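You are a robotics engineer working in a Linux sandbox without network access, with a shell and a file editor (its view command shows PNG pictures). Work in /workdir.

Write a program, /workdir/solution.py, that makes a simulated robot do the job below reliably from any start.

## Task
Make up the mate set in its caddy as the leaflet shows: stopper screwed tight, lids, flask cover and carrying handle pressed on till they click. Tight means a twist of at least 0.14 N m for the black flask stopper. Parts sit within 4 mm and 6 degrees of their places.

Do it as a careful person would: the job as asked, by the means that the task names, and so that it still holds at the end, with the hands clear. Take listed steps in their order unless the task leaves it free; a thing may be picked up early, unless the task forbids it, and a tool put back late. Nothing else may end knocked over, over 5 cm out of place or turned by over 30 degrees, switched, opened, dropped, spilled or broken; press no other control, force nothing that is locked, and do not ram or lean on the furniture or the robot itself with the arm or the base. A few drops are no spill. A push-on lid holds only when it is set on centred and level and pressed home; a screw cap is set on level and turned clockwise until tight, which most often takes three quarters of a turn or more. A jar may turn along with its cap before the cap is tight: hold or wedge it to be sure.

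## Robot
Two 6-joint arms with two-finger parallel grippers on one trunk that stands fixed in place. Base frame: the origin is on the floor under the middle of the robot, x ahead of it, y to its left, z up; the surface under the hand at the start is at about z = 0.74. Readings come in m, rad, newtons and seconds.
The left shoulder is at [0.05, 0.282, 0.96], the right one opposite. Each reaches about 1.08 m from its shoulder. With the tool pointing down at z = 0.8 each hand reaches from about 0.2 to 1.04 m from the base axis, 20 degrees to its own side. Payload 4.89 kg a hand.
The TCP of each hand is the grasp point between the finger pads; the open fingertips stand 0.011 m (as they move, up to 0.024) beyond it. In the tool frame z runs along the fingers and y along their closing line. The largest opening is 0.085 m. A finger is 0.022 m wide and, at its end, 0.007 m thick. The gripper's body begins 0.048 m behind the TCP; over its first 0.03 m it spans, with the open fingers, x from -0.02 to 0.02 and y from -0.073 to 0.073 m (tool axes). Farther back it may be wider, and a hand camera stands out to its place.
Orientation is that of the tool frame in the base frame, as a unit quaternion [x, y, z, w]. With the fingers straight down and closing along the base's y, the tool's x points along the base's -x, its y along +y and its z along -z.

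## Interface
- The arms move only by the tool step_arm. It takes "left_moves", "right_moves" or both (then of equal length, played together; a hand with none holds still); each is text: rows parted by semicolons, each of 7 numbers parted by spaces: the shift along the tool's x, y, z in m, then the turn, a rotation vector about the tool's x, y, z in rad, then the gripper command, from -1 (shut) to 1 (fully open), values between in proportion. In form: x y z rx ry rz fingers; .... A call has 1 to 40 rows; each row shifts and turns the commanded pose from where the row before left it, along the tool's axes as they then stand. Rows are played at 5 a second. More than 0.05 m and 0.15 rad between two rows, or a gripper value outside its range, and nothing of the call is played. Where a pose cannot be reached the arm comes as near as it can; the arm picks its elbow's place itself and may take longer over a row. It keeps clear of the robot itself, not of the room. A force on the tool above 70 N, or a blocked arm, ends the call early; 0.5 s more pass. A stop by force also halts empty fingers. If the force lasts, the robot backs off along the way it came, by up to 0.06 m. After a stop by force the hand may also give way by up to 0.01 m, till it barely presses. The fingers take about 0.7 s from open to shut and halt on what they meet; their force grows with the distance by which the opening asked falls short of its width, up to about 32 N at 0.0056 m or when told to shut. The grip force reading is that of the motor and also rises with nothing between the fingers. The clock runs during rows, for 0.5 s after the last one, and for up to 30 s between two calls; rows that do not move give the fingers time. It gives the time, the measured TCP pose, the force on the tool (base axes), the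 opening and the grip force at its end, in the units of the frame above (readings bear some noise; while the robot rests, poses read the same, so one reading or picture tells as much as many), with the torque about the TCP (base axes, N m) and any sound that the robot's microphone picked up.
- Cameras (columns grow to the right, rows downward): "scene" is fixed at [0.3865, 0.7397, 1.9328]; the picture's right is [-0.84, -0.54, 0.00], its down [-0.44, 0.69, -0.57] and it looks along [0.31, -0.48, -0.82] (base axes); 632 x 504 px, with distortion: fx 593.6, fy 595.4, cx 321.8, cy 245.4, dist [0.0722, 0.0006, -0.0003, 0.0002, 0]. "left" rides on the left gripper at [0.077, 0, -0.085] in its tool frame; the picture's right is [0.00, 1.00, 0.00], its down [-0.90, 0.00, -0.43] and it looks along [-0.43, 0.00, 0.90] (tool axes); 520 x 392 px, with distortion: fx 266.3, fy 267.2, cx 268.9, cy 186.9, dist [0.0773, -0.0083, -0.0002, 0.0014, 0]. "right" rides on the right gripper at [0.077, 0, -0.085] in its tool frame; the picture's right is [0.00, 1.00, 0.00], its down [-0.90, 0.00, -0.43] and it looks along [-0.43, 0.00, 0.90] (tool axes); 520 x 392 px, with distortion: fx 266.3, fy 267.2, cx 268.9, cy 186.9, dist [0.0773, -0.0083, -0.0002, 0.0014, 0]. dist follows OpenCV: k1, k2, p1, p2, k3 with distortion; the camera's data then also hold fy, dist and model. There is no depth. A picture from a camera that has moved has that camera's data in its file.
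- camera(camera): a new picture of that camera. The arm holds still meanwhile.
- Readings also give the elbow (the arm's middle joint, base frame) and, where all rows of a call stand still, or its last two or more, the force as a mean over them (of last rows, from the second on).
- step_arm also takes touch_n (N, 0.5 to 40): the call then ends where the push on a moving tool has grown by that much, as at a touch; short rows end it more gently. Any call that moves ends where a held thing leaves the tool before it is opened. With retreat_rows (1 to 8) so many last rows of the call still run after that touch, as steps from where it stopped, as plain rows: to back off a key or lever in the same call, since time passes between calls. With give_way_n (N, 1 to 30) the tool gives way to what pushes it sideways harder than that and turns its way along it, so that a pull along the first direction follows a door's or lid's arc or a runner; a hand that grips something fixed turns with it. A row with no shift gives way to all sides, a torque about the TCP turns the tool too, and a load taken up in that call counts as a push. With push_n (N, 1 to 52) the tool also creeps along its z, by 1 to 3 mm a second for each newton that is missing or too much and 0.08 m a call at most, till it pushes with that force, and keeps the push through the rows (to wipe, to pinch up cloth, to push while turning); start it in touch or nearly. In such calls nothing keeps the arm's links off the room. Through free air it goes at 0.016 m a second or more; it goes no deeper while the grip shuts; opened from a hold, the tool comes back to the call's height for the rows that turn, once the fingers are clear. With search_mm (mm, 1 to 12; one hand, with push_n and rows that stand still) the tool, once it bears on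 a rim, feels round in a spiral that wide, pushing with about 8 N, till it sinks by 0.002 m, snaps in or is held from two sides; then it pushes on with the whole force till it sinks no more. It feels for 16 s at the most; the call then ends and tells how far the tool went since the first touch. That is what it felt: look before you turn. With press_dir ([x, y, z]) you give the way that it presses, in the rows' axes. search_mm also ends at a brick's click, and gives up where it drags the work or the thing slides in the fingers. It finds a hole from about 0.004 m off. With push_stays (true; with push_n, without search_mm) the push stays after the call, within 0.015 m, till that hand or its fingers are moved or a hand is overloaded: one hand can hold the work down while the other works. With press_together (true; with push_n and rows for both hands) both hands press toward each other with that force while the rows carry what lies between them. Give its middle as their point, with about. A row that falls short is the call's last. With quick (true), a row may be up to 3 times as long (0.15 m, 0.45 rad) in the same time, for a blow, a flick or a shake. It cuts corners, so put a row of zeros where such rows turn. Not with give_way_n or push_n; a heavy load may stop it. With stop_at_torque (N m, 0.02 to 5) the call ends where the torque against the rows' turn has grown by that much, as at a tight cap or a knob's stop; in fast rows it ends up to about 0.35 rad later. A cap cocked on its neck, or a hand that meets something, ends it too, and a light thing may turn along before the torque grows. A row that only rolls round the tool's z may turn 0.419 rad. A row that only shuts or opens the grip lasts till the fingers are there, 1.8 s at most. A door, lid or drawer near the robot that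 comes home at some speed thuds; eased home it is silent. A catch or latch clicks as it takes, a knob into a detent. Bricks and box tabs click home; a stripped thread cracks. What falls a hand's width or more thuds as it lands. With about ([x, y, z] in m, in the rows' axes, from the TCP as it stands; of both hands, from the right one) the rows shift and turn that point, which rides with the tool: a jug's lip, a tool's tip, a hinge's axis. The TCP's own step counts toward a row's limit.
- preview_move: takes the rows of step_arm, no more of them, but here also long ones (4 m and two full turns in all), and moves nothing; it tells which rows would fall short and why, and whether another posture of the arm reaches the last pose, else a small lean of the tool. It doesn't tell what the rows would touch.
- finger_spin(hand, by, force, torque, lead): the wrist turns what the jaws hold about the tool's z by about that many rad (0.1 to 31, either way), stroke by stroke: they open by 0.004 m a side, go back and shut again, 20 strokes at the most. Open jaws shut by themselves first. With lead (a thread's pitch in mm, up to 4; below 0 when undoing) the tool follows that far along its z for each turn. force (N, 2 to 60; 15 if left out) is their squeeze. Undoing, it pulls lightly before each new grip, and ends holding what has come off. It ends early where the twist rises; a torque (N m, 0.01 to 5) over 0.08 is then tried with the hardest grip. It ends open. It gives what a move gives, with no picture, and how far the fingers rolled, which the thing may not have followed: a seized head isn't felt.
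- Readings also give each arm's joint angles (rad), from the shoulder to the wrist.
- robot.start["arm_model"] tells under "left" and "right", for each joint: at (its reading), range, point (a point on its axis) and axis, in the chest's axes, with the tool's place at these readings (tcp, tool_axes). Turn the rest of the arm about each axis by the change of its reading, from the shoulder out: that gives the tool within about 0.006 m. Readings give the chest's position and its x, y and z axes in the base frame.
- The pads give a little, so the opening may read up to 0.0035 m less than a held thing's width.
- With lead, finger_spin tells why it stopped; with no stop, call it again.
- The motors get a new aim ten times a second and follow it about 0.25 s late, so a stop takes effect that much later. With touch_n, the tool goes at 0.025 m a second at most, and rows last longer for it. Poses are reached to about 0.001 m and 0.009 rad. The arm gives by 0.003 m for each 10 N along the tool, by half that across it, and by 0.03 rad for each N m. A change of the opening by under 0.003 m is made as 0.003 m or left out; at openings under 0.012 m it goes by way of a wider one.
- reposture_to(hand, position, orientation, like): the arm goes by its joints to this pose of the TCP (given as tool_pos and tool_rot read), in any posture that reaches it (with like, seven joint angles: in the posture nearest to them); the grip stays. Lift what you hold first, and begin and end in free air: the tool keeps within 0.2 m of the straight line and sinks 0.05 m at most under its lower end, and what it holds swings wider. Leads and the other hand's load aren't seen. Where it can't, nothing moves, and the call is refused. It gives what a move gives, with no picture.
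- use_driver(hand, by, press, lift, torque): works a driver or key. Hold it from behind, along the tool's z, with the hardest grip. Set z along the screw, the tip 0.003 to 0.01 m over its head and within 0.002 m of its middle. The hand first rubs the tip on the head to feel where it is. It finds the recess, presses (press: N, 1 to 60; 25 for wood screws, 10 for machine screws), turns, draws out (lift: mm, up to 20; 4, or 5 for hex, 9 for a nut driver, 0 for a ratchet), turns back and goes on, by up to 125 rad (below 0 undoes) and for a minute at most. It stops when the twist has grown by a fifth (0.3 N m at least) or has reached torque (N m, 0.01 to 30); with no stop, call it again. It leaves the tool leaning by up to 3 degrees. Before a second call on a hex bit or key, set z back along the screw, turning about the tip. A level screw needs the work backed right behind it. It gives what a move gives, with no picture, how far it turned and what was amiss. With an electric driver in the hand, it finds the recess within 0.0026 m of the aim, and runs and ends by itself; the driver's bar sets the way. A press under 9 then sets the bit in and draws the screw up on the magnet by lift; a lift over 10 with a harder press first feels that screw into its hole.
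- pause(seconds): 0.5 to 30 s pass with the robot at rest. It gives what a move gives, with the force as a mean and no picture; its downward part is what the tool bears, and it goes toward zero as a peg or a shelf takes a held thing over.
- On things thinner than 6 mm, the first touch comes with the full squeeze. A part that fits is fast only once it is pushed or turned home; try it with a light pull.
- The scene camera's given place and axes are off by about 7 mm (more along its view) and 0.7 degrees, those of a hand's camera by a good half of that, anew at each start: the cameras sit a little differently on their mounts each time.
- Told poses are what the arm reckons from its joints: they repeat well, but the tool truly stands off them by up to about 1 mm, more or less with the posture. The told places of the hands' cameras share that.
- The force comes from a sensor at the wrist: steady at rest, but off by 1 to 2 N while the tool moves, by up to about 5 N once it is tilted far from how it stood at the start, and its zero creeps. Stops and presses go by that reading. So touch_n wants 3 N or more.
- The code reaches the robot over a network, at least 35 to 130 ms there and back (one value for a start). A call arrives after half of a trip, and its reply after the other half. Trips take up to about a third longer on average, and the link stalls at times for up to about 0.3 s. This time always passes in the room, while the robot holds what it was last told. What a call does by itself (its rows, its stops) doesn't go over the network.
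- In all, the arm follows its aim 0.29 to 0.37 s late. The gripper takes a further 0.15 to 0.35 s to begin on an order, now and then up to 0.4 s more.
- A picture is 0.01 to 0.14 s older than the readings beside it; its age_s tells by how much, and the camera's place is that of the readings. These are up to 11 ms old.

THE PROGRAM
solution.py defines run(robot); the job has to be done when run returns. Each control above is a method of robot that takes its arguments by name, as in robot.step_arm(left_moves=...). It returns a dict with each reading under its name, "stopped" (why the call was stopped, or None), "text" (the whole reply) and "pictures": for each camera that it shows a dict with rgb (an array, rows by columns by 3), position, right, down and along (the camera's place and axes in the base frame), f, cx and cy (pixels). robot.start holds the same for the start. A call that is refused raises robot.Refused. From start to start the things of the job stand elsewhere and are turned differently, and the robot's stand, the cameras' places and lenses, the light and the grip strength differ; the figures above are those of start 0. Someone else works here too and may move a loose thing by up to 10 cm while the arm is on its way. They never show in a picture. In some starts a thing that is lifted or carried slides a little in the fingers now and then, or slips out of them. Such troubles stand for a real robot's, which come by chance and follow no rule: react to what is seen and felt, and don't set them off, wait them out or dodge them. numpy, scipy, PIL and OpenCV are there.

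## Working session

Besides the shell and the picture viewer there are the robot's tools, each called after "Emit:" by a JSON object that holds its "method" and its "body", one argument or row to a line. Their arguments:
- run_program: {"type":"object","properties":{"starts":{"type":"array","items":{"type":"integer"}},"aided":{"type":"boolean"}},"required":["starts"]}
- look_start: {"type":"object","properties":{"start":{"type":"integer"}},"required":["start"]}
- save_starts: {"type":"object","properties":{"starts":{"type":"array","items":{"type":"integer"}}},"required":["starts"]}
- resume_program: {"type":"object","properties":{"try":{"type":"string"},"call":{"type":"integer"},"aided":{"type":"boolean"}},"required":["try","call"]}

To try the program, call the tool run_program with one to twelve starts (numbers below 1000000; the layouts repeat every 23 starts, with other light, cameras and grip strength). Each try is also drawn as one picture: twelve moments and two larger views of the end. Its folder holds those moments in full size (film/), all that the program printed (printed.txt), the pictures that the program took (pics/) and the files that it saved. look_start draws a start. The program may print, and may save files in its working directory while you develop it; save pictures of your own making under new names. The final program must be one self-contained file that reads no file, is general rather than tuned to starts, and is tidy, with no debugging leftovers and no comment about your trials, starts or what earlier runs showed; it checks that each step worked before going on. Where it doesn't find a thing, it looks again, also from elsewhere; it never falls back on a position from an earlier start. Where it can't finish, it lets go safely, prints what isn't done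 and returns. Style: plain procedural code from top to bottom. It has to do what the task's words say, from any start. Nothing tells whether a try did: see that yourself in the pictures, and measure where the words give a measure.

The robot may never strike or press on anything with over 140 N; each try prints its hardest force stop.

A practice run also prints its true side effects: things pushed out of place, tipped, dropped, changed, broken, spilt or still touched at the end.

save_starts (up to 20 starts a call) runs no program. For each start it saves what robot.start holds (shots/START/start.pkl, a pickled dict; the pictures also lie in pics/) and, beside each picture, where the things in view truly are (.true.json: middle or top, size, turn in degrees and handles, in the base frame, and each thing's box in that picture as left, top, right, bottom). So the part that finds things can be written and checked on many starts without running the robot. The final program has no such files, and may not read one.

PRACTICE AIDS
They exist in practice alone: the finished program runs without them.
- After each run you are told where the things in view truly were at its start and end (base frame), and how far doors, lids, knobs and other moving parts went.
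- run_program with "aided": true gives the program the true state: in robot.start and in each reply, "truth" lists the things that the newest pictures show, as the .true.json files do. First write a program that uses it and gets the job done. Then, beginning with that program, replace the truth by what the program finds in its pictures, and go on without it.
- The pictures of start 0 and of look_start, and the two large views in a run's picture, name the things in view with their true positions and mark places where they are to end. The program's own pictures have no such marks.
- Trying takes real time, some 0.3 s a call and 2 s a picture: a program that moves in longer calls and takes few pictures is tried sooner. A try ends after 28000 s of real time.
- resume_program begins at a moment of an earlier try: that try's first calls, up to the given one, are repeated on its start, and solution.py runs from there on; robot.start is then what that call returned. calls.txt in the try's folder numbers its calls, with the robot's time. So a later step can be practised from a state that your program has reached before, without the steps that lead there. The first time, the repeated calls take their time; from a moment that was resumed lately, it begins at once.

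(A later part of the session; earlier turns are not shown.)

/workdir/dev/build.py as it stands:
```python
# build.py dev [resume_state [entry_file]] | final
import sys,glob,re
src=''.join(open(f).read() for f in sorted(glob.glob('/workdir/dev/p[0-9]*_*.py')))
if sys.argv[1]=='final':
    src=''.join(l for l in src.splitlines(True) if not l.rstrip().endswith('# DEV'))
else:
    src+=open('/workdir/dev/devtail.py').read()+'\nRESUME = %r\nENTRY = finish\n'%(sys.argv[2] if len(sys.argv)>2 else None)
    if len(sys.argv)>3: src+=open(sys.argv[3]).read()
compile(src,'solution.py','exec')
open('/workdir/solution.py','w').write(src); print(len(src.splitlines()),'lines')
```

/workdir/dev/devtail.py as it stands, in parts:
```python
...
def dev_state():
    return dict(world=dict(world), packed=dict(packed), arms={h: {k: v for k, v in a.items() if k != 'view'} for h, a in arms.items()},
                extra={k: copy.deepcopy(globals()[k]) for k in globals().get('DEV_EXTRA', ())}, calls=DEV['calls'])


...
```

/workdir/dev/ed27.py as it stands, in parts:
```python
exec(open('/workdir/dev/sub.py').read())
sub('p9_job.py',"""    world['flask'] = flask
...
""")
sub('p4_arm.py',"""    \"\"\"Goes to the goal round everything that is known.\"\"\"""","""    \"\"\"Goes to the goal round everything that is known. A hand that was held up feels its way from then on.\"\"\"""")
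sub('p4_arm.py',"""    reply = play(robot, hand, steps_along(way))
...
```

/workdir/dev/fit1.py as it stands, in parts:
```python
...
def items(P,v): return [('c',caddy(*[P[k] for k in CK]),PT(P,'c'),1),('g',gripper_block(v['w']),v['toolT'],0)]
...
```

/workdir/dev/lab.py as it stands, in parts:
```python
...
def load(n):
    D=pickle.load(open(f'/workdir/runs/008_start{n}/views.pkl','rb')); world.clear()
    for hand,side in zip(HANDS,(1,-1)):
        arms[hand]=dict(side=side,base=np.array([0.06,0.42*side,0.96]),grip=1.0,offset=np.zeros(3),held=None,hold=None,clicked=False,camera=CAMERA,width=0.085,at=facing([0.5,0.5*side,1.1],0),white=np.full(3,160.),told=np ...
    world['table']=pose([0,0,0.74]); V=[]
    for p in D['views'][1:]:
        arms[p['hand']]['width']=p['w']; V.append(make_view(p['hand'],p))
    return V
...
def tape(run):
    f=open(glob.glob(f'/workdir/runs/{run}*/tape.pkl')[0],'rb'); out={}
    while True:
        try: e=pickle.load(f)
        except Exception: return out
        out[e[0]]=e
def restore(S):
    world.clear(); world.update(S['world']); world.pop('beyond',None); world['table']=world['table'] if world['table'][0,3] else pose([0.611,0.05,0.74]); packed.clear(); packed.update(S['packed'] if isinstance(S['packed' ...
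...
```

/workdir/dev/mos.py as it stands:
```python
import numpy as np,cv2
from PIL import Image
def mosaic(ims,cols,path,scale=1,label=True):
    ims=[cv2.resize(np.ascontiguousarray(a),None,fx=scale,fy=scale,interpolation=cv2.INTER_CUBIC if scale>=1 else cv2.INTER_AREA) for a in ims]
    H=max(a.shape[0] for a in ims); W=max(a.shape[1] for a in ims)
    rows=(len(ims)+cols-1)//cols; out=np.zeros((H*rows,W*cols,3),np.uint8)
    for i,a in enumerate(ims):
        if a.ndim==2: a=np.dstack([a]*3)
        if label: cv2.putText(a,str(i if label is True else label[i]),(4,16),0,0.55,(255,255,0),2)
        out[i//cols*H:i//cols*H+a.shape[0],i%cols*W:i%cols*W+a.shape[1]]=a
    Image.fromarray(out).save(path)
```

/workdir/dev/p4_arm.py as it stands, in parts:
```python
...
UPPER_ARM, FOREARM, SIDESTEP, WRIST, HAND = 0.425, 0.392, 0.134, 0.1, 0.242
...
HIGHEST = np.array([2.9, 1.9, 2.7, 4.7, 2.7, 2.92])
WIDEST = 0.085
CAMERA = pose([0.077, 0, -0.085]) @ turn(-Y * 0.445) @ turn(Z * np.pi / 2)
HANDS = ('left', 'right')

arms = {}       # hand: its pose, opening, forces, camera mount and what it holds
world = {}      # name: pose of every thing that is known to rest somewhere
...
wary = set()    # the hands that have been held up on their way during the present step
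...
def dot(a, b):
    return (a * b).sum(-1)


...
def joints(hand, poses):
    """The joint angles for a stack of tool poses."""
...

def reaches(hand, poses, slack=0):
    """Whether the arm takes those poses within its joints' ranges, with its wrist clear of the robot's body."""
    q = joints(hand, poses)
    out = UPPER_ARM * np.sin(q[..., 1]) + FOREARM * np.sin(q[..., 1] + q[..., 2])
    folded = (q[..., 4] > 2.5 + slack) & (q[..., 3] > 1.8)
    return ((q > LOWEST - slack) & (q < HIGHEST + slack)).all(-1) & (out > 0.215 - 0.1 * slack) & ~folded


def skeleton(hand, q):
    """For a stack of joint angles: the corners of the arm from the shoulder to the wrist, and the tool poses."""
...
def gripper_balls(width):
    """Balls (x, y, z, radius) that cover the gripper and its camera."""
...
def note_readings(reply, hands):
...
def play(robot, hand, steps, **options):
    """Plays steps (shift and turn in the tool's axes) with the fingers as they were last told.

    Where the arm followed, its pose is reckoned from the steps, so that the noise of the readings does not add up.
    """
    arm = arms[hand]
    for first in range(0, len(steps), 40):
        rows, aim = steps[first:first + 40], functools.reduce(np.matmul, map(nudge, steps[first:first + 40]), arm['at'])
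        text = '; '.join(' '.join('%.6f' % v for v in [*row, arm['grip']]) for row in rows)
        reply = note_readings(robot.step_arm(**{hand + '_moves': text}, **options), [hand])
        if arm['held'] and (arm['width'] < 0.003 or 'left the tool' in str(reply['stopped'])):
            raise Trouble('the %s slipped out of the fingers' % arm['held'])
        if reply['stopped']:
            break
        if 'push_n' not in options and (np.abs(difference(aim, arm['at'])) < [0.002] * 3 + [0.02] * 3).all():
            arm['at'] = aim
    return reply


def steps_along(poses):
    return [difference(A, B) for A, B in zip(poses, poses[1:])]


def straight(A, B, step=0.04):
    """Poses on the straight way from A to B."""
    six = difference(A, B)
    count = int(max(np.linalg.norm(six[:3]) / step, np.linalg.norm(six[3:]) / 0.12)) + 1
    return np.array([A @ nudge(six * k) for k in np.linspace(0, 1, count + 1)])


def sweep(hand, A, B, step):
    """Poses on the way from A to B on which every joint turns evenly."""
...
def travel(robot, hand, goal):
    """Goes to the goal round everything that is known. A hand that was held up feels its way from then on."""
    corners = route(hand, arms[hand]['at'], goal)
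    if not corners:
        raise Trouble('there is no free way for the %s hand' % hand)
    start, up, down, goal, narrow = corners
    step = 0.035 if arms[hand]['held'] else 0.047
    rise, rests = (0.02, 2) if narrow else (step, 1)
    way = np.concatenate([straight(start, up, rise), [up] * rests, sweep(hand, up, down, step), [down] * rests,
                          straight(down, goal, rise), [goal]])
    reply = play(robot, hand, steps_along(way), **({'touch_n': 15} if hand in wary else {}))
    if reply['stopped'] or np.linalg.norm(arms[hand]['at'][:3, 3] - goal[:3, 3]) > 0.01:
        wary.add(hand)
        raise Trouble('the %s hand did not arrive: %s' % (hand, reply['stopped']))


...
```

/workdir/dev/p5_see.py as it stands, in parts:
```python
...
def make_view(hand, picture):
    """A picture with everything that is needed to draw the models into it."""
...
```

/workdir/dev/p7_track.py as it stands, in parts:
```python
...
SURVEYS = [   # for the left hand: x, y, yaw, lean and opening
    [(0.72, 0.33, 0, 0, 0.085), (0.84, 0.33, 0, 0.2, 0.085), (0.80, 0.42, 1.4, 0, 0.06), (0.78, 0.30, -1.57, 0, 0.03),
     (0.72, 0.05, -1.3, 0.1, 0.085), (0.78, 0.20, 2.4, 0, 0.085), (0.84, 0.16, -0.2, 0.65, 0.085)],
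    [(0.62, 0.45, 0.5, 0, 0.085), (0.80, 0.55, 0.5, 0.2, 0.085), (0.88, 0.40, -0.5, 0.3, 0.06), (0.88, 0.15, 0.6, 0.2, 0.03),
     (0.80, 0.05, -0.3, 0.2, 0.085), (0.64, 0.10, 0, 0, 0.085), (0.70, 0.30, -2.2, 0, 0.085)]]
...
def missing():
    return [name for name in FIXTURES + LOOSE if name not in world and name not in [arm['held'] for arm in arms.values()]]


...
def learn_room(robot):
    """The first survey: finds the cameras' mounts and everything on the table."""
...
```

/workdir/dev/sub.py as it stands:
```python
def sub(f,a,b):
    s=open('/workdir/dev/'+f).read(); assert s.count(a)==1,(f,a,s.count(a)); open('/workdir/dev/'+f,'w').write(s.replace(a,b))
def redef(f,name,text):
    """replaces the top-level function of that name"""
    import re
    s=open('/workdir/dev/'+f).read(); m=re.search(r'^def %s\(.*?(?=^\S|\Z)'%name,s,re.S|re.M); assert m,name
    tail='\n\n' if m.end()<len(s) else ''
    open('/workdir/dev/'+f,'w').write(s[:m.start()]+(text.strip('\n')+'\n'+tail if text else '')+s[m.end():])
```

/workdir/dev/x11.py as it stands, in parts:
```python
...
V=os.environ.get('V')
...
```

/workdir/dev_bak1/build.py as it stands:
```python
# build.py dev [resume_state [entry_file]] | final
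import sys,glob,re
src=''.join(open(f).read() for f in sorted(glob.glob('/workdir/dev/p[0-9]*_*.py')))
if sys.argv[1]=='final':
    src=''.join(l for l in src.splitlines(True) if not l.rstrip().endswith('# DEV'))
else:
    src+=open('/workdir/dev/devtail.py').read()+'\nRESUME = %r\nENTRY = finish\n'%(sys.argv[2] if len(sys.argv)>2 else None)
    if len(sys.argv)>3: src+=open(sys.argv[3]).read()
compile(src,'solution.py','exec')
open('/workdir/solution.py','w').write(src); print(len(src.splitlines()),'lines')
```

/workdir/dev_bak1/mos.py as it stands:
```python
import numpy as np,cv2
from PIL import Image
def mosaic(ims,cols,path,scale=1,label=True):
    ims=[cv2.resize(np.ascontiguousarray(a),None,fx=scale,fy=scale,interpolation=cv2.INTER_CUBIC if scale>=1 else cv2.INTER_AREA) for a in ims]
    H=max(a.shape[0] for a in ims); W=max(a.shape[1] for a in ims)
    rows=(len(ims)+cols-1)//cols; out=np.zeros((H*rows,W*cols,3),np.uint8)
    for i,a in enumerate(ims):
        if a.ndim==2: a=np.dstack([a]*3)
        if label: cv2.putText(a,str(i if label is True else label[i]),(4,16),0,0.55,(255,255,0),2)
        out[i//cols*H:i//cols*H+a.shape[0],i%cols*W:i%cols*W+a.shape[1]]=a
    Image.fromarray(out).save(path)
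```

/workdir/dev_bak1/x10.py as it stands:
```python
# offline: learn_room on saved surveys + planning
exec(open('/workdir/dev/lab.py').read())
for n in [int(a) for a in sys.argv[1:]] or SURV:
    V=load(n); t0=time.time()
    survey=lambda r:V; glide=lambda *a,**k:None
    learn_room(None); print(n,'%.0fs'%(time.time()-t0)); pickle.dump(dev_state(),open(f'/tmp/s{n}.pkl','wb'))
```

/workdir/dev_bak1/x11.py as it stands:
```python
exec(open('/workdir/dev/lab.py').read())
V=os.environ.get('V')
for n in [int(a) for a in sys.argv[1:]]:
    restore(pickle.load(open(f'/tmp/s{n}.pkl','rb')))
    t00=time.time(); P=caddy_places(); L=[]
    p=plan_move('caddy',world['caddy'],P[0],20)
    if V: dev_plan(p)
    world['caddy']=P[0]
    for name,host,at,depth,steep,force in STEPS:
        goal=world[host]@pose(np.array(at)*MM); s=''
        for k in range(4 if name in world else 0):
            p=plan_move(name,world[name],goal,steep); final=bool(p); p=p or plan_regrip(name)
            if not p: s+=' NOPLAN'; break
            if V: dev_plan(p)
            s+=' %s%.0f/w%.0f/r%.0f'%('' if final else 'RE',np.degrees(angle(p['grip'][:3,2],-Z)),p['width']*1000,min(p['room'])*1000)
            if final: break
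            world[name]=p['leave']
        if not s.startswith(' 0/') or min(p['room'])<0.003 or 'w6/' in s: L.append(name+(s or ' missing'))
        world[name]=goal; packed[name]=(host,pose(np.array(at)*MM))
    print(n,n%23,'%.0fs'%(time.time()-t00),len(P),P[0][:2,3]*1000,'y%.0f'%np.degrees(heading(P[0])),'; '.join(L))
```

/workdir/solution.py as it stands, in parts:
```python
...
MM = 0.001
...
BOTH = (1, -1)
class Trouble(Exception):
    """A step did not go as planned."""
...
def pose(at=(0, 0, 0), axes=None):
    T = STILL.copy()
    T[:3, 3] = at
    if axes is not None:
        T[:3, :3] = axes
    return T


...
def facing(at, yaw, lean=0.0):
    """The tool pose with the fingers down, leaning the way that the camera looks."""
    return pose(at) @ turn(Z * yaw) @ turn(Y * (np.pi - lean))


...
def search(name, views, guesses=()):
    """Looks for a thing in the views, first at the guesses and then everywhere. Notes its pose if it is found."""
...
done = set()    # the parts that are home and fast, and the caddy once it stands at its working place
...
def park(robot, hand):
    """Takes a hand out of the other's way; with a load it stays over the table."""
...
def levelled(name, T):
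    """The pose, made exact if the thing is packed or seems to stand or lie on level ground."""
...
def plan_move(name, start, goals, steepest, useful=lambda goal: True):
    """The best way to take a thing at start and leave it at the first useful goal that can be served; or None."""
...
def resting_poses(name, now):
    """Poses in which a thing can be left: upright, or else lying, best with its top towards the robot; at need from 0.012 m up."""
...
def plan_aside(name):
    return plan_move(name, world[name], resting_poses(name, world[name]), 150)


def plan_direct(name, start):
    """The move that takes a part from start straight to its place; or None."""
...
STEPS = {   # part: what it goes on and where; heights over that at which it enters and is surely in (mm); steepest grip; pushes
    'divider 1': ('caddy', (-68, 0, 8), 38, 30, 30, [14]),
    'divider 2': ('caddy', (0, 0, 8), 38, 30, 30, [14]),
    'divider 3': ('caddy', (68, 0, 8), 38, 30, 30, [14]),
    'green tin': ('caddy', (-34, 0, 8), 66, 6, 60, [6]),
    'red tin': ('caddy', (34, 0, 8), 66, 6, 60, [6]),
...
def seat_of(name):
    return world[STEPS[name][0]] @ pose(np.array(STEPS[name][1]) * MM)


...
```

```bash
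cd /workdir/dev; cat > x92.py <<'EOF'
exec(open('/workdir/dev/lab.py').read())
for hand,side in zip(HANDS,(1,-1)): arms[hand]=dict(side=side,base=np.array([0.06,0.42*side,0.96]),held=None)
def selfgap(hand,q,width):
    corners,poses=skeleton(hand,q); b=gripper_balls(width)
    P=b[:,:3]@poses[:,:3,:3].transpose(0,2,1)+poses[:,None,:3,3]
    a,e=corners[:,2,None],corners[:,3,None]
    t=np.clip(dot(P-a,e-a)/FOREARM**2,0,1)
    d=np.linalg.norm(P-a-t[...,None]*(e-a),axis=2)-b[:,3]
    k=d.argmin(1); return d.min(1),b[k],t[np.arange(len(k)),k]
q=np.array([[0.378,1.172,0.528,0.336,2.511,1.427]])
np.set_printoptions(precision=3)
print('stuck',selfgap('right',q,0.032),selfgap('right',q,0.085))
out=[]
for d in sorted(sum([glob.glob('/workdir/runs/%s_*'%r) for r in '025 026 027 028 029 030 032 034 035 036 038 040'.split()],[])):
    if not os.path.exists(d+'/tape.pkl'): continue
    for k,e in tape(d.split('/')[-1]).items():
        r=e[3]
        if e[1]=='step_arm':
            h='left' if 'left_moves' in e[2] else 'right'
            q=np.delete(np.array(r[h+'_joint angles']),2)[None]
            g,b,t=selfgap(h,q,r[h+'_gripper_width'])
            out.append((g[0],d[-12:],k,h,q[0],b[0],t[0],'out of reach' in r['text'], [l for l in r['text'].split('\n') if 'out of reach' in l]))
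out.sort(key=lambda o:o[0]); pickle.dump(out,open('/tmp/self.pkl','wb'))
seen=set()
for o in out[:400]:
    if (o[1],o[3]) not in seen: seen.add((o[1],o[3])); print('%.0f'%(o[0]*1000),*o[1:5],o[5]*1000,'%.2f'%o[6],o[7])
print('OUT OF REACH')
for o in out:
    if o[7]: print('%.0f'%(o[0]*1000),*o[1:5],o[8][0][50:150])
EOF
export OMP_NUM_THREADS=1 OPENBLAS_NUM_THREADS=1; time python x92.py | cut -c1-220 | head -90
```

```text
stuck (array([0.049]), array([[-0.009, -0.062, -0.088,  0.014]]), array([0.85])) (array([0.049]), array([[-0.009, -0.062, -0.088,  0.014]]), array([0.85]))
22 038_start174 243 left [ 0.435  1.408  0.323  0.951  2.641 -0.724] [ 83.   0. -97.  26.] 1.00 False
22 032_start149 362 right [ 0.3    1.267  0.7    1.194  2.641 -0.728] [ 83.   0. -97.  26.] 1.00 False
22 /026_start80 816 right [ 0.276  1.237  0.689  1.178  2.665 -0.764] [ 83.   0. -97.  26.] 1.00 False
24 036_start190 207 right [ 0.244  1.136  0.806  1.086  2.585 -0.634] [ 83.   0. -97.  26.] 1.00 False
31 029_start115 60 right [ 0.442  1.45   0.225  1.084  2.616 -0.916] [ 83.   0. -97.  26.] 1.00 False
32 034_start161 63 right [ 0.44   1.417  0.298  1.143  2.615 -0.927] [ 83.   0. -97.  26.] 1.00 False
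37 /025_start70 517 right [ 0.204  1.089  0.855  1.107  2.463 -0.607] [ 83.   0. -97.  26.] 1.00 False
46 036_start188 197 left [ 0.323  1.368  0.354  1.292  2.459 -1.04 ] [ 83.   0. -97.  26.] 1.00 False
54 029_start116 473 right [ 0.136  1.164  0.716  1.23   2.306 -0.721] [ 83.   0. -97.  26.] 1.00 False
54 /026_start84 242 left [ 0.609  1.049  0.806  1.501  2.391 -1.107] [ 83.   0. -97.  26.] 1.00 False
55 028_start108 1301 right [ 0.454  1.395  0.251  1.304  2.388 -1.11 ] [ 83.   0. -97.  26.] 1.00 False
55 029_start119 316 right [ 0.435  1.33   0.346  1.335  2.389 -1.119] [ 83.   0. -97.  26.] 1.00 False
55 /026_start84 779 right [ 0.375  1.386  0.284  1.335  2.396 -1.133] [ 83.   0. -97.  26.] 1.00 False
58 /026_start49 478 right [ 0.853  1.232  0.621  2.428  2.599 -2.204] [ -9.  62. -88.  14.] 1.00 True
61 030_start130 451 left [ 0.194  1.145  0.791  1.461  2.251 -0.88 ] [ 83.   0. -97.  26.] 1.00 False
61 030_start125 441 right [ 0.408  1.351  0.281  1.307  2.309 -1.1  ] [ 83.   0. -97.  26.] 1.00 False
63 /026_start71 187 right [0.963 0.913 1.107 2.159 2.58  1.384] [ -9. -62. -88.  14.] 1.00 True
64 034_start163 726 left [ 0.614  0.906  1.801  4.227  2.342 -1.534] [ 83.   0. -97.  26.] 0.84 False
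65 /026_start71 1007 left [ 0.836  1.356  0.656  2.543  2.524 -2.201] [  9. -62. -88.  14.] 1.00 False
66 /025_start54 1273 right [0.684 1.025 1.531 4.115 2.543 1.583] [ -45.    -7.  -113.    15.5] 0.86 False
66 030_start126 1009 left [ 0.616  0.969  1.688  4.222  2.337 -1.567] [ 83.   0. -97.  26.] 0.83 False
68 /025_start27 231 right [ 0.417  1.374  0.487  2.192  2.492 -1.97 ] [  9.  62. -88.  14.] 1.00 False
68 036_start188 111 right [ 0.422  1.326  0.705  2.604  2.492 -2.25 ] [  9.  62. -88.  14.] 1.00 False
69 /028_start99 379 right [0.618 1.29  0.475 2.389 2.482 0.829] [  9. -62. -88.  14.] 1.00 False
73 036_start172 672 left [ 0.607  0.916  1.733  4.143  2.304 -1.515] [ 83.   0. -97.  26.] 0.87 False
73 /026_start79 809 right [ 1.033  1.375  1.031  3.531  2.508 -2.772] [ -9.  62. -88.  14.] 1.00 False
74 034_start171 325 right [ 1.021  1.286  1.122  3.405  2.461 -2.677] [ -9.  62. -88.  14.] 1.00 False
75 /026_start80 1208 left [0.124 1.428 0.424 2.101 2.447 2.712] [ -45.    -7.  -113.    15.5] 1.00 False
75 /025_start75 136 left [ 0.571  1.33   1.733  4.667  2.145 -0.017] [   0.    0. -145.   43.] 0.75 False
76 032_start132 708 right [0.682 1.005 1.524 4.025 2.482 1.637] [ -45.    -7.  -113.    15.5] 0.89 False
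76 /025_start23 49 right [ 0.241  1.323  0.574  2.231  2.409 -2.393] [ -9.  62. -88.  14.] 1.00 False
77 /025_start60 1043 left [0.328 1.398 0.258 1.379 2.436 2.096] [ -45.     7.  -113.    15.5] 1.00 False
77 /027_start30 584 right [ 0.604  0.908  1.471  3.124  2.403 -2.466] [ -9.  62. -88.  14.] 1.00 False
79 028_start109 559 right [ 0.367  1.225  0.536  1.515  2.135 -1.129] [ 83.   0. -97.  26.] 1.00 False
79 /026_start35 1126 left [0.609 0.916 1.827 4.302 2.332 1.587] [ -45.     7.  -113.    15.5] 0.85 False
80 030_start129 305 right [0.976 0.702 1.583 3.065 2.37  0.625] [  9. -62. -88.  14.] 1.00 False
81 /026_start35 593 right [0.969 0.698 1.59  3.079 2.367 0.621] [  9. -62. -88.  14.] 1.00 False
81 035_start135 666 right [0.958 0.564 1.752 3.098 2.365 0.621] [  9. -62. -88.  14.] 1.00 False
81 /026_start51 1068 right [0.951 0.501 1.955 3.246 2.36  0.609] [  9. -62. -88.  14.] 1.00 False
85 028_start108 1164 left [0.915 0.595 1.864 3.279 2.327 0.571] [  9.  62. -88.  14.] 1.00 False
87 029_start117 173 left [0.466 1.124 0.538 1.178 2.318 2.238] [ -45.     7.  -113.    15.5] 1.00 False
87 032_start134 318 right [ 0.154  0.915  1.456  2.89   2.307 -2.278] [  9.  62. -88.  14.] 1.00 False
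88 038_start180 383 right [ 0.154  0.913  1.456  2.887  2.304 -2.278] [  9.  62. -88.  14.] 1.00 False
88 /025_start23 1272 left [ 0.257  0.75   1.307  2.314  2.323 -1.937] [  9. -62. -88.  14.] 1.00 False
88 029_start120 498 right [0.88  0.264 2.084 3.18  2.299 0.543] [  9. -62. -88.  14.] 1.00 False
89 /025_start27 270 left [ 0.274  1.169  0.607  1.616  2.08  -1.25 ] [ 83.   0. -97.  26.] 1.00 False
89 028_start112 317 right [ 0.354  1.145  1.031  2.885  2.288 -2.56 ] [ -9.  62. -88.  14.] 1.00 False
90 034_start166 147 left [ 0.454  0.805  1.093  1.588  2.004 -0.918] [ 83.   0. -97.  26.] 1.00 False
90 /026_start51 369 left [ 0.457  0.815  1.091  1.597  2.004 -0.929] [ 83.   0. -97.  26.] 1.00 False
90 035_start121 134 right [ 0.442  1.108  0.698  1.37   2.012 -0.74 ] [ 83.   0. -97.  26.] 1.00 False
90 028_start113 1363 right [0.714 1.021 1.525 4.093 2.328 1.583] [ -45.    -7.  -113.    15.5] 0.90 False
90 /026_start13 688 right [0.857 0.312 2.094 3.257 2.283 0.518] [  9. -62. -88.  14.] 1.00 False
OUT OF REACH
58 /026_start49 478 right [ 0.853  1.232  0.621  2.428  2.599 -2.204] arm can: row 29 (row 29: the arm would meet the robot's body; short by 0.011 m and 0.017 rad)
62 /026_start80 602 right [0.983 0.911 1.028 2.147 2.571 1.325] arm can: row 8 (row 8: the arm would meet the robot's body; short by 0.012 m and 0.07 rad)
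63 /026_start71 187 right [0.963 0.913 1.107 2.159 2.58  1.384] arm can: row 14 (row 14: the arm would meet the robot's body; short by 0.009 m and 0.052 rad)
63 /026_start71 211 right [0.963 0.913 1.105 2.159 2.578 1.386] arm can: row 14 (row 14: the arm would meet the robot's body; short by 0.009 m and 0.052 rad)
63 /026_start71 163 right [0.962 0.92  1.089 2.147 2.574 1.382] arm can: row 14 (row 14: the arm would meet the robot's body; short by 0.009 m and 0.052 rad)
91 /025_start54 792 left [0.843 0.291 1.726 2.88  2.278 0.506] rm can: row 30 (row 30: the arm would meet the other arm; short by 0.02 m and 0.0 rad)
91 /025_start55 638 left [0.846 0.297 1.662 2.819 2.274 0.508] rm can: row 22 (row 22: the arm would meet the other arm; short by 0.011 m and 0.0 rad)
92 /025_start54 678 left [0.831 0.389 1.801 3.054 2.271 0.494] rm can: row 3 (row 3: the arm would meet the other arm; short by 0.017 m and 0.0 rad)
150 030_start129 397 right [ 0.613  1.068  0.518  1.587  1.574 -2.258] arm can: row 1 (row 1: the arm is stretched; short by 0.0 m and 0.052 rad)
150 /026_start80 690 right [ 0.56   1.189  0.023  1.213  1.573 -2.588] arm can: row 2 (row 2: joint 3 at its end (1 is at the shoulder); short by 0.006 m and 0.0 rad)
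real	0m24.709s
user	0m20.568s
sys	0m3.213s
```

```bash
cd /workdir/dev; grep -n "def travel" -A18 p4_arm.py; cat > ed28.py <<'EOF'
exec(open('/workdir/dev/sub.py').read())
sub('p4_arm.py','''def reaches(hand, poses, slack=0):
    """Whether the arm takes those poses within its joints' ranges, with its wrist clear of the robot's body."""
''','''def knuckle_gap(hand, q):
    """For a stack of joint angles: how near the gripper's knuckles come to the axis of the forearm."""
    corners, poses = skeleton(hand, q)
    knuckles = KNUCKLES @ poses[:, :3, :3].transpose(0, 2, 1) + (poses[:, :3, 3] - corners[:, 3])[:, None]
    forearm = (corners[:, 3] - corners[:, 2])[:, None] / FOREARM
    return np.linalg.norm(knuckles - forearm * np.minimum(dot(knuckles, forearm), 0)[..., None], axis=2).min(1)


def reaches(hand, poses, slack=0):
    """Whether the arm takes a stack of poses within its joints' ranges, with its hand clear of the robot's body."""
''')
sub('p4_arm.py','''    folded = (q[..., 4] > 2.5 + slack) & (q[..., 3] > 1.8)
''','''    folded = (q[..., 4] > 2.5 + slack) & (q[..., 3] > 1.8) | (knuckle_gap(hand, q) < 0.082 - 0.05 * slack)
''')
sub('p4_arm.py','''WIDEST = 0.085
''','''WIDEST = 0.085
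KNUCKLES = np.array([(x, y, -88) for x in (-9, 9) for y in (-62, 62)]) * MM
''')
sub('p4_arm.py','''        if reply['stopped']:
            break
''','''        if reply['stopped'] or 'out of reach' in reply['text']:
            break
''')
sub('p4_arm.py','''    """Goes to the goal round everything that is known. A hand that was held up feels its way from then on."""
''','''    """Goes to the goal round everything that is known.

    A hand that falls short of it goes back the way it came. One that was held up feels its way from then on.
    """
''')
sub('p4_arm.py','''        wary.add(hand)
''','''        if reply['stopped']:
            wary.add(hand)
        else:
            back = way[:max(np.abs(way - arms[hand]['at']).sum((1, 2)).argmin(), 1)][::-1]
            play(robot, hand, steps_along([*straight(arms[hand]['at'], back[0]), *back[1:]]))
''')
sub('p4_arm.py',"""        raise Trouble('the %s hand did not arrive: %s' % (hand, reply['stopped']))""","""        raise Trouble('the %s hand did not arrive: %s' % (hand, reply['stopped'] or 'out of reach'))""")
EOF
python ed28.py; grep -n "reaches(" p*.py | cut -c1-150; python build.py final; cat >> ../solution.py <<'EOF'


def run(robot):
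    global KNUCKLES
    out = open('diag.txt', 'w')
    def say(*a):
        print(*a, file=out, flush=True)
    np.set_printoptions(precision=3, suppress=True, linewidth=200)
    for hand, side in zip(HANDS, BOTH):
        arms[hand] = dict(side=side, base=np.array(robot.start['chest position']) + [0.06, 0.42 * side, 0], grip=0.0,
                          offset=np.zeros(3), held=None, hold=None, clicked=False, camera=CAMERA, white=np.full(3, 160.0))
    note_readings(robot.start, HANDS)
    a = arms['right']
    note_readings(robot.reposture_to(hand='right', position=[0.5, -0.5, 1.1], orientation=[0, 1, 0, 0], like=[0.1, 0.1, 0, 1.6, 1.7, 1.57, 0.1]), HANDS)
    world['unseen'] = pose([0.6, 0, 0.74])
    keep = KNUCKLES
    KNUCKLES = KNUCKLES * 10
    for q in ([0, 0.4, 0.9, 0.3, 2.68, 1.43], [0, 0.3, 1.0, 0.0, 2.69, -1.5]):
        goal = skeleton('right', np.array([q]))[1][0]
        say('goal', goal[:3, 3])
        try:
            travel(robot, 'right', goal)
            say('arrived')
        except Trouble as e:
            say('TROUBLE', e)
        say('at', a['at'][:3, 3], joints('right', a['at']))
        try:
            park(robot, 'right')
        except Trouble as e:
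            say('TROUBLE park', e)
    KNUCKLES = keep
    rng = np.random.default_rng(0)
    import time, re
    t0 = time.time()
    for k in range(400):
        if time.time() - t0 > 70:
            break
        while True:
            q = np.array([[0, 0.3, 1.0, rng.uniform(-1.1, 4.7), rng.uniform(2.2, 2.7), rng.uniform(-2.9, 2.9)]])
            goal = skeleton('right', q)[1]
            if reaches('right', goal, 0.045)[0] and knuckle_gap('right', q)[0] < 0.105 and goal[0, 2, 3] > 0.5:
                break
        way = sweep('right', a['at'], goal[0], 0.07)
        if len(way) > 40 or not reaches('right', way, 0.045).all():
            continue
        text = robot.preview_move(right_moves='; '.join(' '.join('%.6f' % v for v in [*row, 1]) for row in steps_along(way)))['text']
        m = re.search(r'fall short: row (\d+)', text)
        qq = joints('right', way[[int(m.group(1)) if m else -1]])
        say('P', 'SHORT' if m else 'ok', qq[0, 3:], '%.0f' % (knuckle_gap('right', qq)[0] * 1000), text[:140] if m else '')
EOF
```

```text
244:def travel(robot, hand, goal):
245-    """Goes to the goal round everything that is known. A hand that was held up feels its way from then on."""
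246-    corners = route(hand, arms[hand]['at'], goal)
247-    if not corners:
248-        raise Trouble('there is no free way for the %s hand' % hand)
249-    start, up, down, goal, narrow = corners
250-    step = 0.035 if arms[hand]['held'] else 0.047
251-    rise, rests = (0.02, 2) if narrow else (step, 1)
252-    way = np.concatenate([straight(start, up, rise), [up] * rests, sweep(hand, up, down, step), [down] * rests,
253-                          straight(down, goal, rise), [goal]])
254-    reply = play(robot, hand, steps_along(way), **({'touch_n': 15} if hand in wary else {}))
255-    if reply['stopped'] or np.linalg.norm(arms[hand]['at'][:3, 3] - goal[:3, 3]) > 0.01:
256-        wary.add(hand)
257-        raise Trouble('the %s hand did not arrive: %s' % (hand, reply['stopped']))
258-
259-
260-def glide(robot, hand, goal, step=0.03, **options):
261-    """Goes straight to the goal; tells why it stopped short, if it did."""
262-    return play(robot, hand, steps_along(straight(arms[hand]['at'], goal, step)), **options)['stopped']
p4_arm.py:63:def reaches(hand, poses, slack=0):
p4_arm.py:160:    within = np.flatnonzero(reaches(hand, poses, slack))
p8_plan.py:68:    room = np.where(reaches(hand, poses), clearance(hand, poses, width, None, things), 0.04)
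p8_plan.py:75:    tools = tools[reaches(hand, tools) & reaches(hand, tools @ pose(-Z * STANDOFF)) & reaches(hand, pose(Z * LIFT) @ tools)]
2150 lines
```

Emit:
{"method": "resume_program", "body": {
  "try": "041_start255",
  "call": 86
}}

```text
start 255: the program ran to its end; ended at 390 s after 404 calls; force stops 0; side effects: none; picture: runs/043_start255/film.png
truly, at the start (base frame, m): mate caddy middle [0.778, 0.126, 0.768], turned -177.0 degrees; caddy divider middle [0.83, 0.33, 0.784], turned 0.0 degrees; caddy divider middle [0.875, 0.33, 0.784], turned 0.0 degrees; caddy divider middle [0.92, 0.33, 0.784], turned 0.0 degrees; slim blue flask middle [0.966, 0.626, 0.767], turned 175.0 degrees; small wooden mate middle [0.702, 0.332, 0.791], turned -41.0 degrees; steel mate straw middle [0.93, 0.425, 0.826], turned -90.0 degrees; straw brush middle [0.93, 0.485, 0.814], turned -90.0 degrees; green yerba tin middle [1.036, -0.203, 0.769], turned 94.0 degrees; white pourer middle [0.791, -0.146, 0.764], turned -89.0 degrees; red sugar tin middle [0.879, -0.239, 0.789], turned -89.0 degrees; white pourer middle [0.791, -0.228, 0.764], turned 135.0 degrees; black flask stopper middle [0.661, 0.493, 0.754], turned 21.0 degrees; steel flask cover middle [0.825, 0.52, 0.771], turned 24.0 degrees; green tin lid middle [0.671, -0.137, 0.769], turned 140.0 degrees; red tin lid middle [0.68, -0.226, 0.769], turned -166.0 degrees
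truly, at the end (base frame, m): mate caddy middle [0.7, 0.07, 0.768], turned -90.0 degrees; caddy divider middle [0.83, 0.33, 0.784], turned 0.0 degrees; caddy divider middle [0.875, 0.33, 0.784], turned 0.0 degrees; caddy divider middle [0.92, 0.33, 0.784], turned 0.0 degrees; slim blue flask middle [0.966, 0.626, 0.767], turned 175.0 degrees; small wooden mate middle [0.702, 0.332, 0.791], turned -41.0 degrees; steel mate straw middle [0.93, 0.425, 0.826], turned -90.0 degrees; straw brush middle [0.93, 0.485, 0.814], turned -90.0 degrees; green yerba tin middle [1.036, -0.203, 0.769], turned 94.0 degrees; white pourer middle [0.791, -0.146, 0.764], turned -89.0 degrees; red sugar tin middle [0.879, -0.239, 0.789], turned -89.0 degrees; white pourer middle [0.791, -0.228, 0.764], turned 135.0 degrees; black flask stopper middle [0.661, 0.493, 0.754], turned 21.0 degrees; steel flask cover middle [0.825, 0.52, 0.771], turned 24.0 degrees; green tin lid middle [0.671, -0.137, 0.769], turned 140.0 degrees; red tin lid middle [0.68, -0.226, 0.769], turned -166.0 degrees
```

```bash
cd /workdir; cp backup/final_1.py solution.py; grep -v "^P " runs/043*/diag.txt | cut -c1-300; grep -c "^P ok" runs/043*/diag.txt; grep "^P SHORT" runs/043*/diag.txt | cut -c1-200; cat dev/x10.py | head -40; cat dev/allplan.sh; ls dev/surveys
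```

```text
goal [ 0.567 -0.503  1.314]
TROUBLE the right hand did not arrive: out of reach
at [ 0.499 -0.5    1.1  ] [-0.484 -0.149  1.817  1.664  1.573 -0.484]
goal [ 0.488 -0.504  1.346]
TROUBLE the right hand did not arrive: out of reach
at [ 0.499 -0.5    1.1  ] [-0.484 -0.149  1.817  1.664  1.573 -0.484]
397
P SHORT [-0.271  2.207 -0.383] 87 right hand would fall short: row 9 (row 9: the arm would meet the robot's body; short by 0.023 m and 0.105 rad; no clear posture reaches the
P SHORT [-0.21   2.313 -0.27 ] 83 right hand would fall short: row 9 (row 9: the arm would meet the robot's body; short by 0.006 m and 0.035 rad; no clear posture reaches the
# offline: learn_room on saved surveys (numbers = run 008, names = tapes); prints what differs from the truth
exec(open('/workdir/dev/lab.py').read())
def load_any(a):
    if '_' not in a: return int(a),[load(int(a)),[]]
    load(23); tp=tape(a); V=[]
    for k,(_,nm,kw,r,S) in tp.items():
        if nm=='camera':
            if 'unseen' not in S['world']: break
            h=kw['camera']; arms[h]['width']=S['arms'][h]['width']; V.append(make_view(h,dec(r['pictures'][h])))
    return int(a.split('start')[1]),[V[:14],V[14:]]
def faults(n):
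    out=[]
    for name in FIXTURES+LOOSE:
        if name not in world: out.append(name+' MISSING'); continue
        T=world[name]; c=apply(T,MODELS[name]['centre']); tr=[x for x in truth(n) if SHORT.get(x['name'])==name.rstrip(' 123')]
        pass
        if not tr or name=='caddy': continue
        x=min(tr,key=lambda x:np.linalg.norm(x['centre']-c)); d=(c-x['centre'])*1000; t=np.degrees(angle(T[:3,2],Z))
        if np.linalg.norm(d)>4 or abs(t-x['tilt'])>10: out.append('%s %s T%.0f/%d'%(name,d.round(),t,x['tilt']))
    return out
ALL=[str(n) for n in SURV]+['011_start%d'%n for n in (13,16,18)]+['016_start%d'%n for n in (49,51,54,55,60,63)]+['018_start%d'%n for n in (70,71,75,79,80,84,88,89)]
if __name__=='__main__' and 'NOMAIN' not in globals():
  for a in sys.argv[1:] if sys.argv[1] not in 'AB' else ALL['AB'.index(sys.argv[1])::2]:
    n,V=load_any(a); t0=time.time()
    survey=lambda r,k:V[k]; glide=lambda *a,**k:None; dev_report=lambda v:None
    learn_room(None); print(a,'(%d) %.0fs'%(n%23,time.time()-t0),'table',world['table'][:2,3]*1000,'boards',(world['left board']+world['right board'])[:2,3]*500,'; '.join(faults(n)),'LEAF',world.get('leaflet',STILL)[:3,3]*1000,'leaflet' in world and {k:round(float(x),2) for k,x in judge(best_views(V[0],apply(world['leaflet'],MODELS['leaflet']['centre']),4),'leaflet',world['leaflet']).items()},flush=True); pickle.dump(dev_state(),open(f'/tmp/s{n}.pkl','wb'))
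export OMP_NUM_THREADS=1 OPENBLAS_NUM_THREADS=1; cd /workdir/dev
(python x11.py 23 70 71 49 27 51 75 30 54 55 79 > /tmp/o1 2>&1 & python x11.py 80 35 13 60 84 16 63 18 88 89 44 45 > /tmp/o2 2>&1; wait); cat /tmp/o1 /tmp/o2
s13.pkl
s16.pkl
s18.pkl
s23.pkl
s24.pkl
s25.pkl
s27.pkl
s29.pkl
s30.pkl
s33.pkl
s34.pkl
s35.pkl
s43.pkl
s44.pkl
s45.pkl
s49.pkl
s51.pkl
s54.pkl
s55.pkl
s60.pkl
s63.pkl
s70.pkl
s71.pkl
s75.pkl
s79.pkl
s80.pkl
s84.pkl
s88.pkl
s89.pkl
```

```bash
cd /workdir/dev; export OMP_NUM_THREADS=1 OPENBLAS_NUM_THREADS=1; cp -n surveys/*.pkl /tmp/; (timeout 100 python x11.py 71 > /tmp/o1 2>&1 & timeout 100 python x11.py 25 > /tmp/o2 2>&1; wait); cut -c1-170 /tmp/o1 /tmp/o2; python build.py final; python /tmp/unused.py; cp ../solution.py ../backup/final_2.py; cp p*.py ../backup/
```

```text
Traceback (most recent call last):
  File "/workdir/dev/x11.py", line 32, in <module>
    S.clear(); t1=time.time(); make_room(None); L.append('room %.0fs '%(time.time()-t1)+' '.join(S))
                               ~~~~~~~~~^^^^^^
  File "/workdir/dev/p9_job.py", line 404, in make_room
    take(robot, plan)
    ~~~~^^^^^^^^^^^^^
  File "/workdir/dev/x11.py", line 18, in take
    route1(h,t@pose(-Z*STANDOFF)); stage='carry'; W=world.pop(nm)
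    ~~~~~~^^^^^^^^^^^^^^^^^^^^^^^
  File "/workdir/dev/x11.py", line 8, in route1
    if not route(h,T): raise Trouble()
           ~~~~~^^^^^
TypeError: route() missing 1 required positional argument: 'goal'
Traceback (most recent call last):
  File "/workdir/dev/x11.py", line 32, in <module>
    S.clear(); t1=time.time(); make_room(None); L.append('room %.0fs '%(time.time()-t1)+' '.join(S))
                               ~~~~~~~~~^^^^^^
  File "/workdir/dev/p9_job.py", line 404, in make_room
    take(robot, plan)
    ~~~~^^^^^^^^^^^^^
  File "/workdir/dev/x11.py", line 18, in take
    route1(h,t@pose(-Z*STANDOFF)); stage='carry'; W=world.pop(nm)
    ~~~~~~^^^^^^^^^^^^^^^^^^^^^^^
  File "/workdir/dev/x11.py", line 8, in route1
    if not route(h,T): raise Trouble()
           ~~~~~^^^^^
TypeError: route() missing 1 required positional argument: 'goal'
2150 lines
unused function run
undefined []
max line 143
```

```bash
cd /workdir/dev; export OMP_NUM_THREADS=1 OPENBLAS_NUM_THREADS=1; sed -i "s/route(h,T)/route(h,arms[h]['at'],T)/" x11.py; sed -n 1,45p x11.py | cut -c1-260; (timeout 80 python x11.py 71 > /tmp/o1 2>&1 & timeout 80 python x11.py 25 > /tmp/o2 2>&1; wait); cut -c1-900 /tmp/o1 /tmp/o2
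```

```text
exec(open('/workdir/dev/lab.py').read())
V=os.environ.get('V')
def state_of(a):
    if '_' in a:
        d=glob.glob(f'/workdir/runs/{a}/')[0]; f=min(glob.glob(d+'state_*.pkl'),key=lambda f:int(f.split('_')[-1][:-4])); return pickle.load(open(f,'rb'))
    return pickle.load(open(f'/tmp/s{a}.pkl','rb'))
def route1(h,T):
    if not route(h,arms[h]['at'],T): raise Trouble()
for a in sys.argv[1:]:
    restore(state_of(a)); done.clear()
    for h in HANDS: arms[h]['at']=facing([0.5,0.5*arms[h]['side'],1.1],0)
    t00=time.time(); P=caddy_places(world['caddy']); L=[]; S=[]
    def inspect(*a): pass
    def take(robot,p):
        if V: dev_plan(p)
        h=p['hand']; a=arms[h]; home=a['at']; nm=p['name']; t=world[nm]@p['take']; l=p['leave']@p['grip']; a['width']=p['opening']; stage='in'
        try:
            route1(h,t@pose(-Z*STANDOFF)); stage='carry'; W=world.pop(nm)
            try:
                a.update(held=nm,hold=inverse(p['grip']),width=p['width'],at=pose(Z*LIFT)@t)
                route1(h,pose(Z*((STEPS[nm][2]+20)*MM if 'direct' in p else 0.03))@l); stage='out'
                world[nm]=p['leave']; a.update(held=None,width=p['parting'],at=l@pose(-Z*STANDOFF)); route1(h,home)
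            finally: world[nm]=W
        except Trouble: S.append('NOROUTE-'+stage)
        a.update(held=None,at=home,width=0.085)
        S.append('%s%s%.0f/w%.0f/r%.0f'%(p['hand'][0],'' if p['name']==name else '['+p['name']+']',np.degrees(angle(p['grip'][:3,2],-Z)),p['width']*1000,min(p['room'])*1000)+('' if 'direct' in p else '>T%.0f'%np.degrees(angle(p['goal'][:3,2],Z)))); DEV['p']=p
    def put_aside(robot,h,g): T=DEV['p']['leave']; nm=DEV['p']['name']; world[nm]=pose(-Z*headroom(nm,T).min())@T
    name='caddy'
    p=plan_aside('caddy')
    if not p: L.append('caddy NOPLAN')
    world['caddy']=p['goal'] if p else P[0]; C=world['caddy']
    S.clear(); t1=time.time(); make_room(None); L.append('room %.0fs '%(time.time()-t1)+' '.join(S))
    for name in STEPS:
        S.clear()
        if name not in world: S.append('missing')
        else:
            try: fetch(None,name,0)
            except Trouble: S.append('NOPLAN')
        s=' '.join(S)
        if len(S)>1 or 'NO' in s or np.degrees(angle(DEV['p']['grip'][:3,2],-Z))>16 or min(DEV['p']['room'])<0.002 or 'w6/' in s: L.append(name+' '+s)
        world[name]=seat_of(name); packed[name]=(STEPS[name][0],pose(np.array(STEPS[name][1])*MM))
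        if name=='stopper':
            try:
                h,T,st=plan_screwing(); L.append('screw %s z%.0f az%.0f n%d'%(h[0],T[2,3]*1000,np.degrees(np.arctan2(T[1,2],T[0,2])),len(st)))
            except Trouble: L.append('screw NOPLAN')
71 43s 8 [711.  70.] y-90 room 27s l[handle]90/w20/r4>T90; green tin r115/w55/r7>T90 l45/w55/r4; flask l60/w55/r3; screw l z841 az-45 n15; handle l90/w20/r3
rake handle [-0. -1.  0.] left [[    0.      0.  -1000. ]
 [  880.    140.8   770.2]]
Traceback (most recent call last):
  File "/workdir/dev/x11.py", line 37, in <module>
    try: fetch(None,name,0)
         ~~~~~^^^^^^^^^^^^^
  File "/workdir/dev/p9_job.py", line 387, in fetch
    if (awkward or not plan) and rake(robot, name):
                                 ~~~~^^^^^^^^^^^^^
  File "/workdir/dev/p9_job.py", line 113, in rake
    set_fingers(robot, hand, 0)
    ~~~~~~~~~~~^^^^^^^^^^^^^^^^
  File "/workdir/dev/p4_arm.py", line 283, in set_fingers
    play(robot, hand, [np.zeros(6)] * 2)
    ~~~~^^^^^^^^^^^^^^^^^^^^^^^^^^^^^^^^
  File "/workdir/dev/p4_arm.py", line 193, in play
    reply = note_readings(robot.step_arm(**{hand + '_moves': text}, **options), [hand])
                          ^^^^^^^^^^^^^^
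AttributeError: 'NoneType' object has no attribute 'step_arm'
```

```bash
cd /workdir/dev; export OMP_NUM_THREADS=1 OPENBLAS_NUM_THREADS=1; cat > x93.py <<'EOF'
exec(open('/workdir/dev/lab.py').read())
load(23); d='/workdir/runs/%s/pics/'%sys.argv[1]; V=[]
fs=[f for f in sorted(glob.glob(d+'*.png')) if '/000_' not in f][:14]
for f,s in zip(fs,SURVEYS[0]*2):
    h=f[:-4].split('_')[-1]; p=json.load(open(f[:-4]+'.json')); p['rgb']=cv2.imread(f)[...,::-1].copy(); arms[h]['width']=s[4]; V.append(make_view(h,p))
survey=lambda r,k:[V,[]][k]; glide=lambda *a,**k:None; dev_report=lambda v:None
learn_room(None); print(missing()); pickle.dump(dev_state(),open('/tmp/s%s.pkl'%sys.argv[1].split('start')[1],'wb'))
EOF
sed -i "s/^V=os.environ.get('V')/V=os.environ.get('V')\nif os.environ.get('OLD'): KNUCKLES=KNUCKLES*10\ndef rake(*a): return False/" x11.py
( (timeout 60 python x93.py 041_start255; V=1 timeout 90 python x11.py 255) > /tmp/o1 2>&1 & (OLD=1 timeout 70 python x11.py 25; timeout 70 python x11.py 25) > /tmp/o2 2>&1; wait); cut -c1-400 /tmp/o1 | grep -E "handle|room [0-9]+s|green tin|^\[|Error"; cut -c1-400 /tmp/o2
```

```text
[]
plan handle left pitch 90 lean 90/40 roll -90/80 open 32/22 room 12.0/6.5 to [987.  100.  761.9]
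plan green tin right pitch 115 lean 26/25 roll 3/-148 open 79/79 room 6.8/9.0 to [ 774.1 -299.5  778.1]
plan green tin left pitch 45 lean 45/45 roll -6/-53 open 79/79 room 3.8/5.0 to [710.4 104.  748. ]
plan handle left pitch 90 lean 20/20 roll 89/89 open 15/32 room 1.5/2.4 to [1047.   100.   749.9]
plan handle left pitch 90 lean 2/90 roll -77/90 open 44/44 room 3.4/12.0 to [710.4  70.  758. ]
255 47s 8 [710.4  70. ] y-90 room 28s l[handle]90/w8/r6>T90; green tin r115/w55/r7>T90 l45/w55/r4; flask l60/w55/r4; screw l z841 az-45 n15; handle l90/w8/r2>T90 l90/w20/r3
25 52s 8 [721.  70.] y99 room 22s r[handle]90/w8/r5>T90; green tin r115/w55/r7>T90 r40/w55/r3; flask l60/w55/r5; screw r z848 az24 n15; handle l90/w8/r4>T90 NOPLAN
25 48s 8 [721.  70.] y99 room 22s r[handle]90/w8/r5>T90; green tin r115/w55/r7>T90 r40/w55/r3; flask l60/w55/r5; screw r z848 az24 n15; handle l90/w8/r4>T90 NOPLAN
```

```bash
cd /workdir/dev; export OMP_NUM_THREADS=1 OPENBLAS_NUM_THREADS=1; cat > x94.py <<'EOF'
exec(open('/workdir/dev/lab.py').read())
for a in sys.argv[1:]:
    restore(pickle.load(open(f'/tmp/s{a}.pkl','rb'))); done.clear()
    for h in HANDS: arms[h]['at']=facing([0.5,0.5*arms[h]['side'],1.1],0)
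    p=plan_aside('caddy'); world['caddy']=p['goal']
    goals=resting_poses('handle',world['handle']); now=dict(world); later=dict(world)
    for name in list(STEPS)[:-1]: world[name]=seat_of(name)
    later=dict(world); print('==',a,len(goals),world['caddy'][:2,3]*1000,flush=True)
    for k,g in enumerate(goals[:len(goals)//2]):
        world.clear(); world.update(now); t0=time.process_time()
        p=plan_move('handle',world['handle'],[g],150)
        if not p: print(k,'-',flush=True); continue
        world.clear(); world.update(later); world['handle']=levelled('handle',g); t1=time.process_time()
        q=plan_direct('handle',world['handle'])
        print(k,g[:2,3]*1000,'top',g[:2,2]*100,p['hand'],'w%.0f m%.1f'%(p['width']*1000,p['merit']*1000),'|',q and (q['hand'],'m%.1f'%(q['merit']*1000),np.array(q['room'])*1000),'%.1f %.1f'%(t1-t0,time.process_time()-t1),flush=True)
EOF
(nice -n 19 timeout 1500 python x94.py 255 25 71 51 > /tmp/x94.txt 2>&1 &) ; cmp ../solution.py ../backup/final_2.py && echo same
```

```text
same
```

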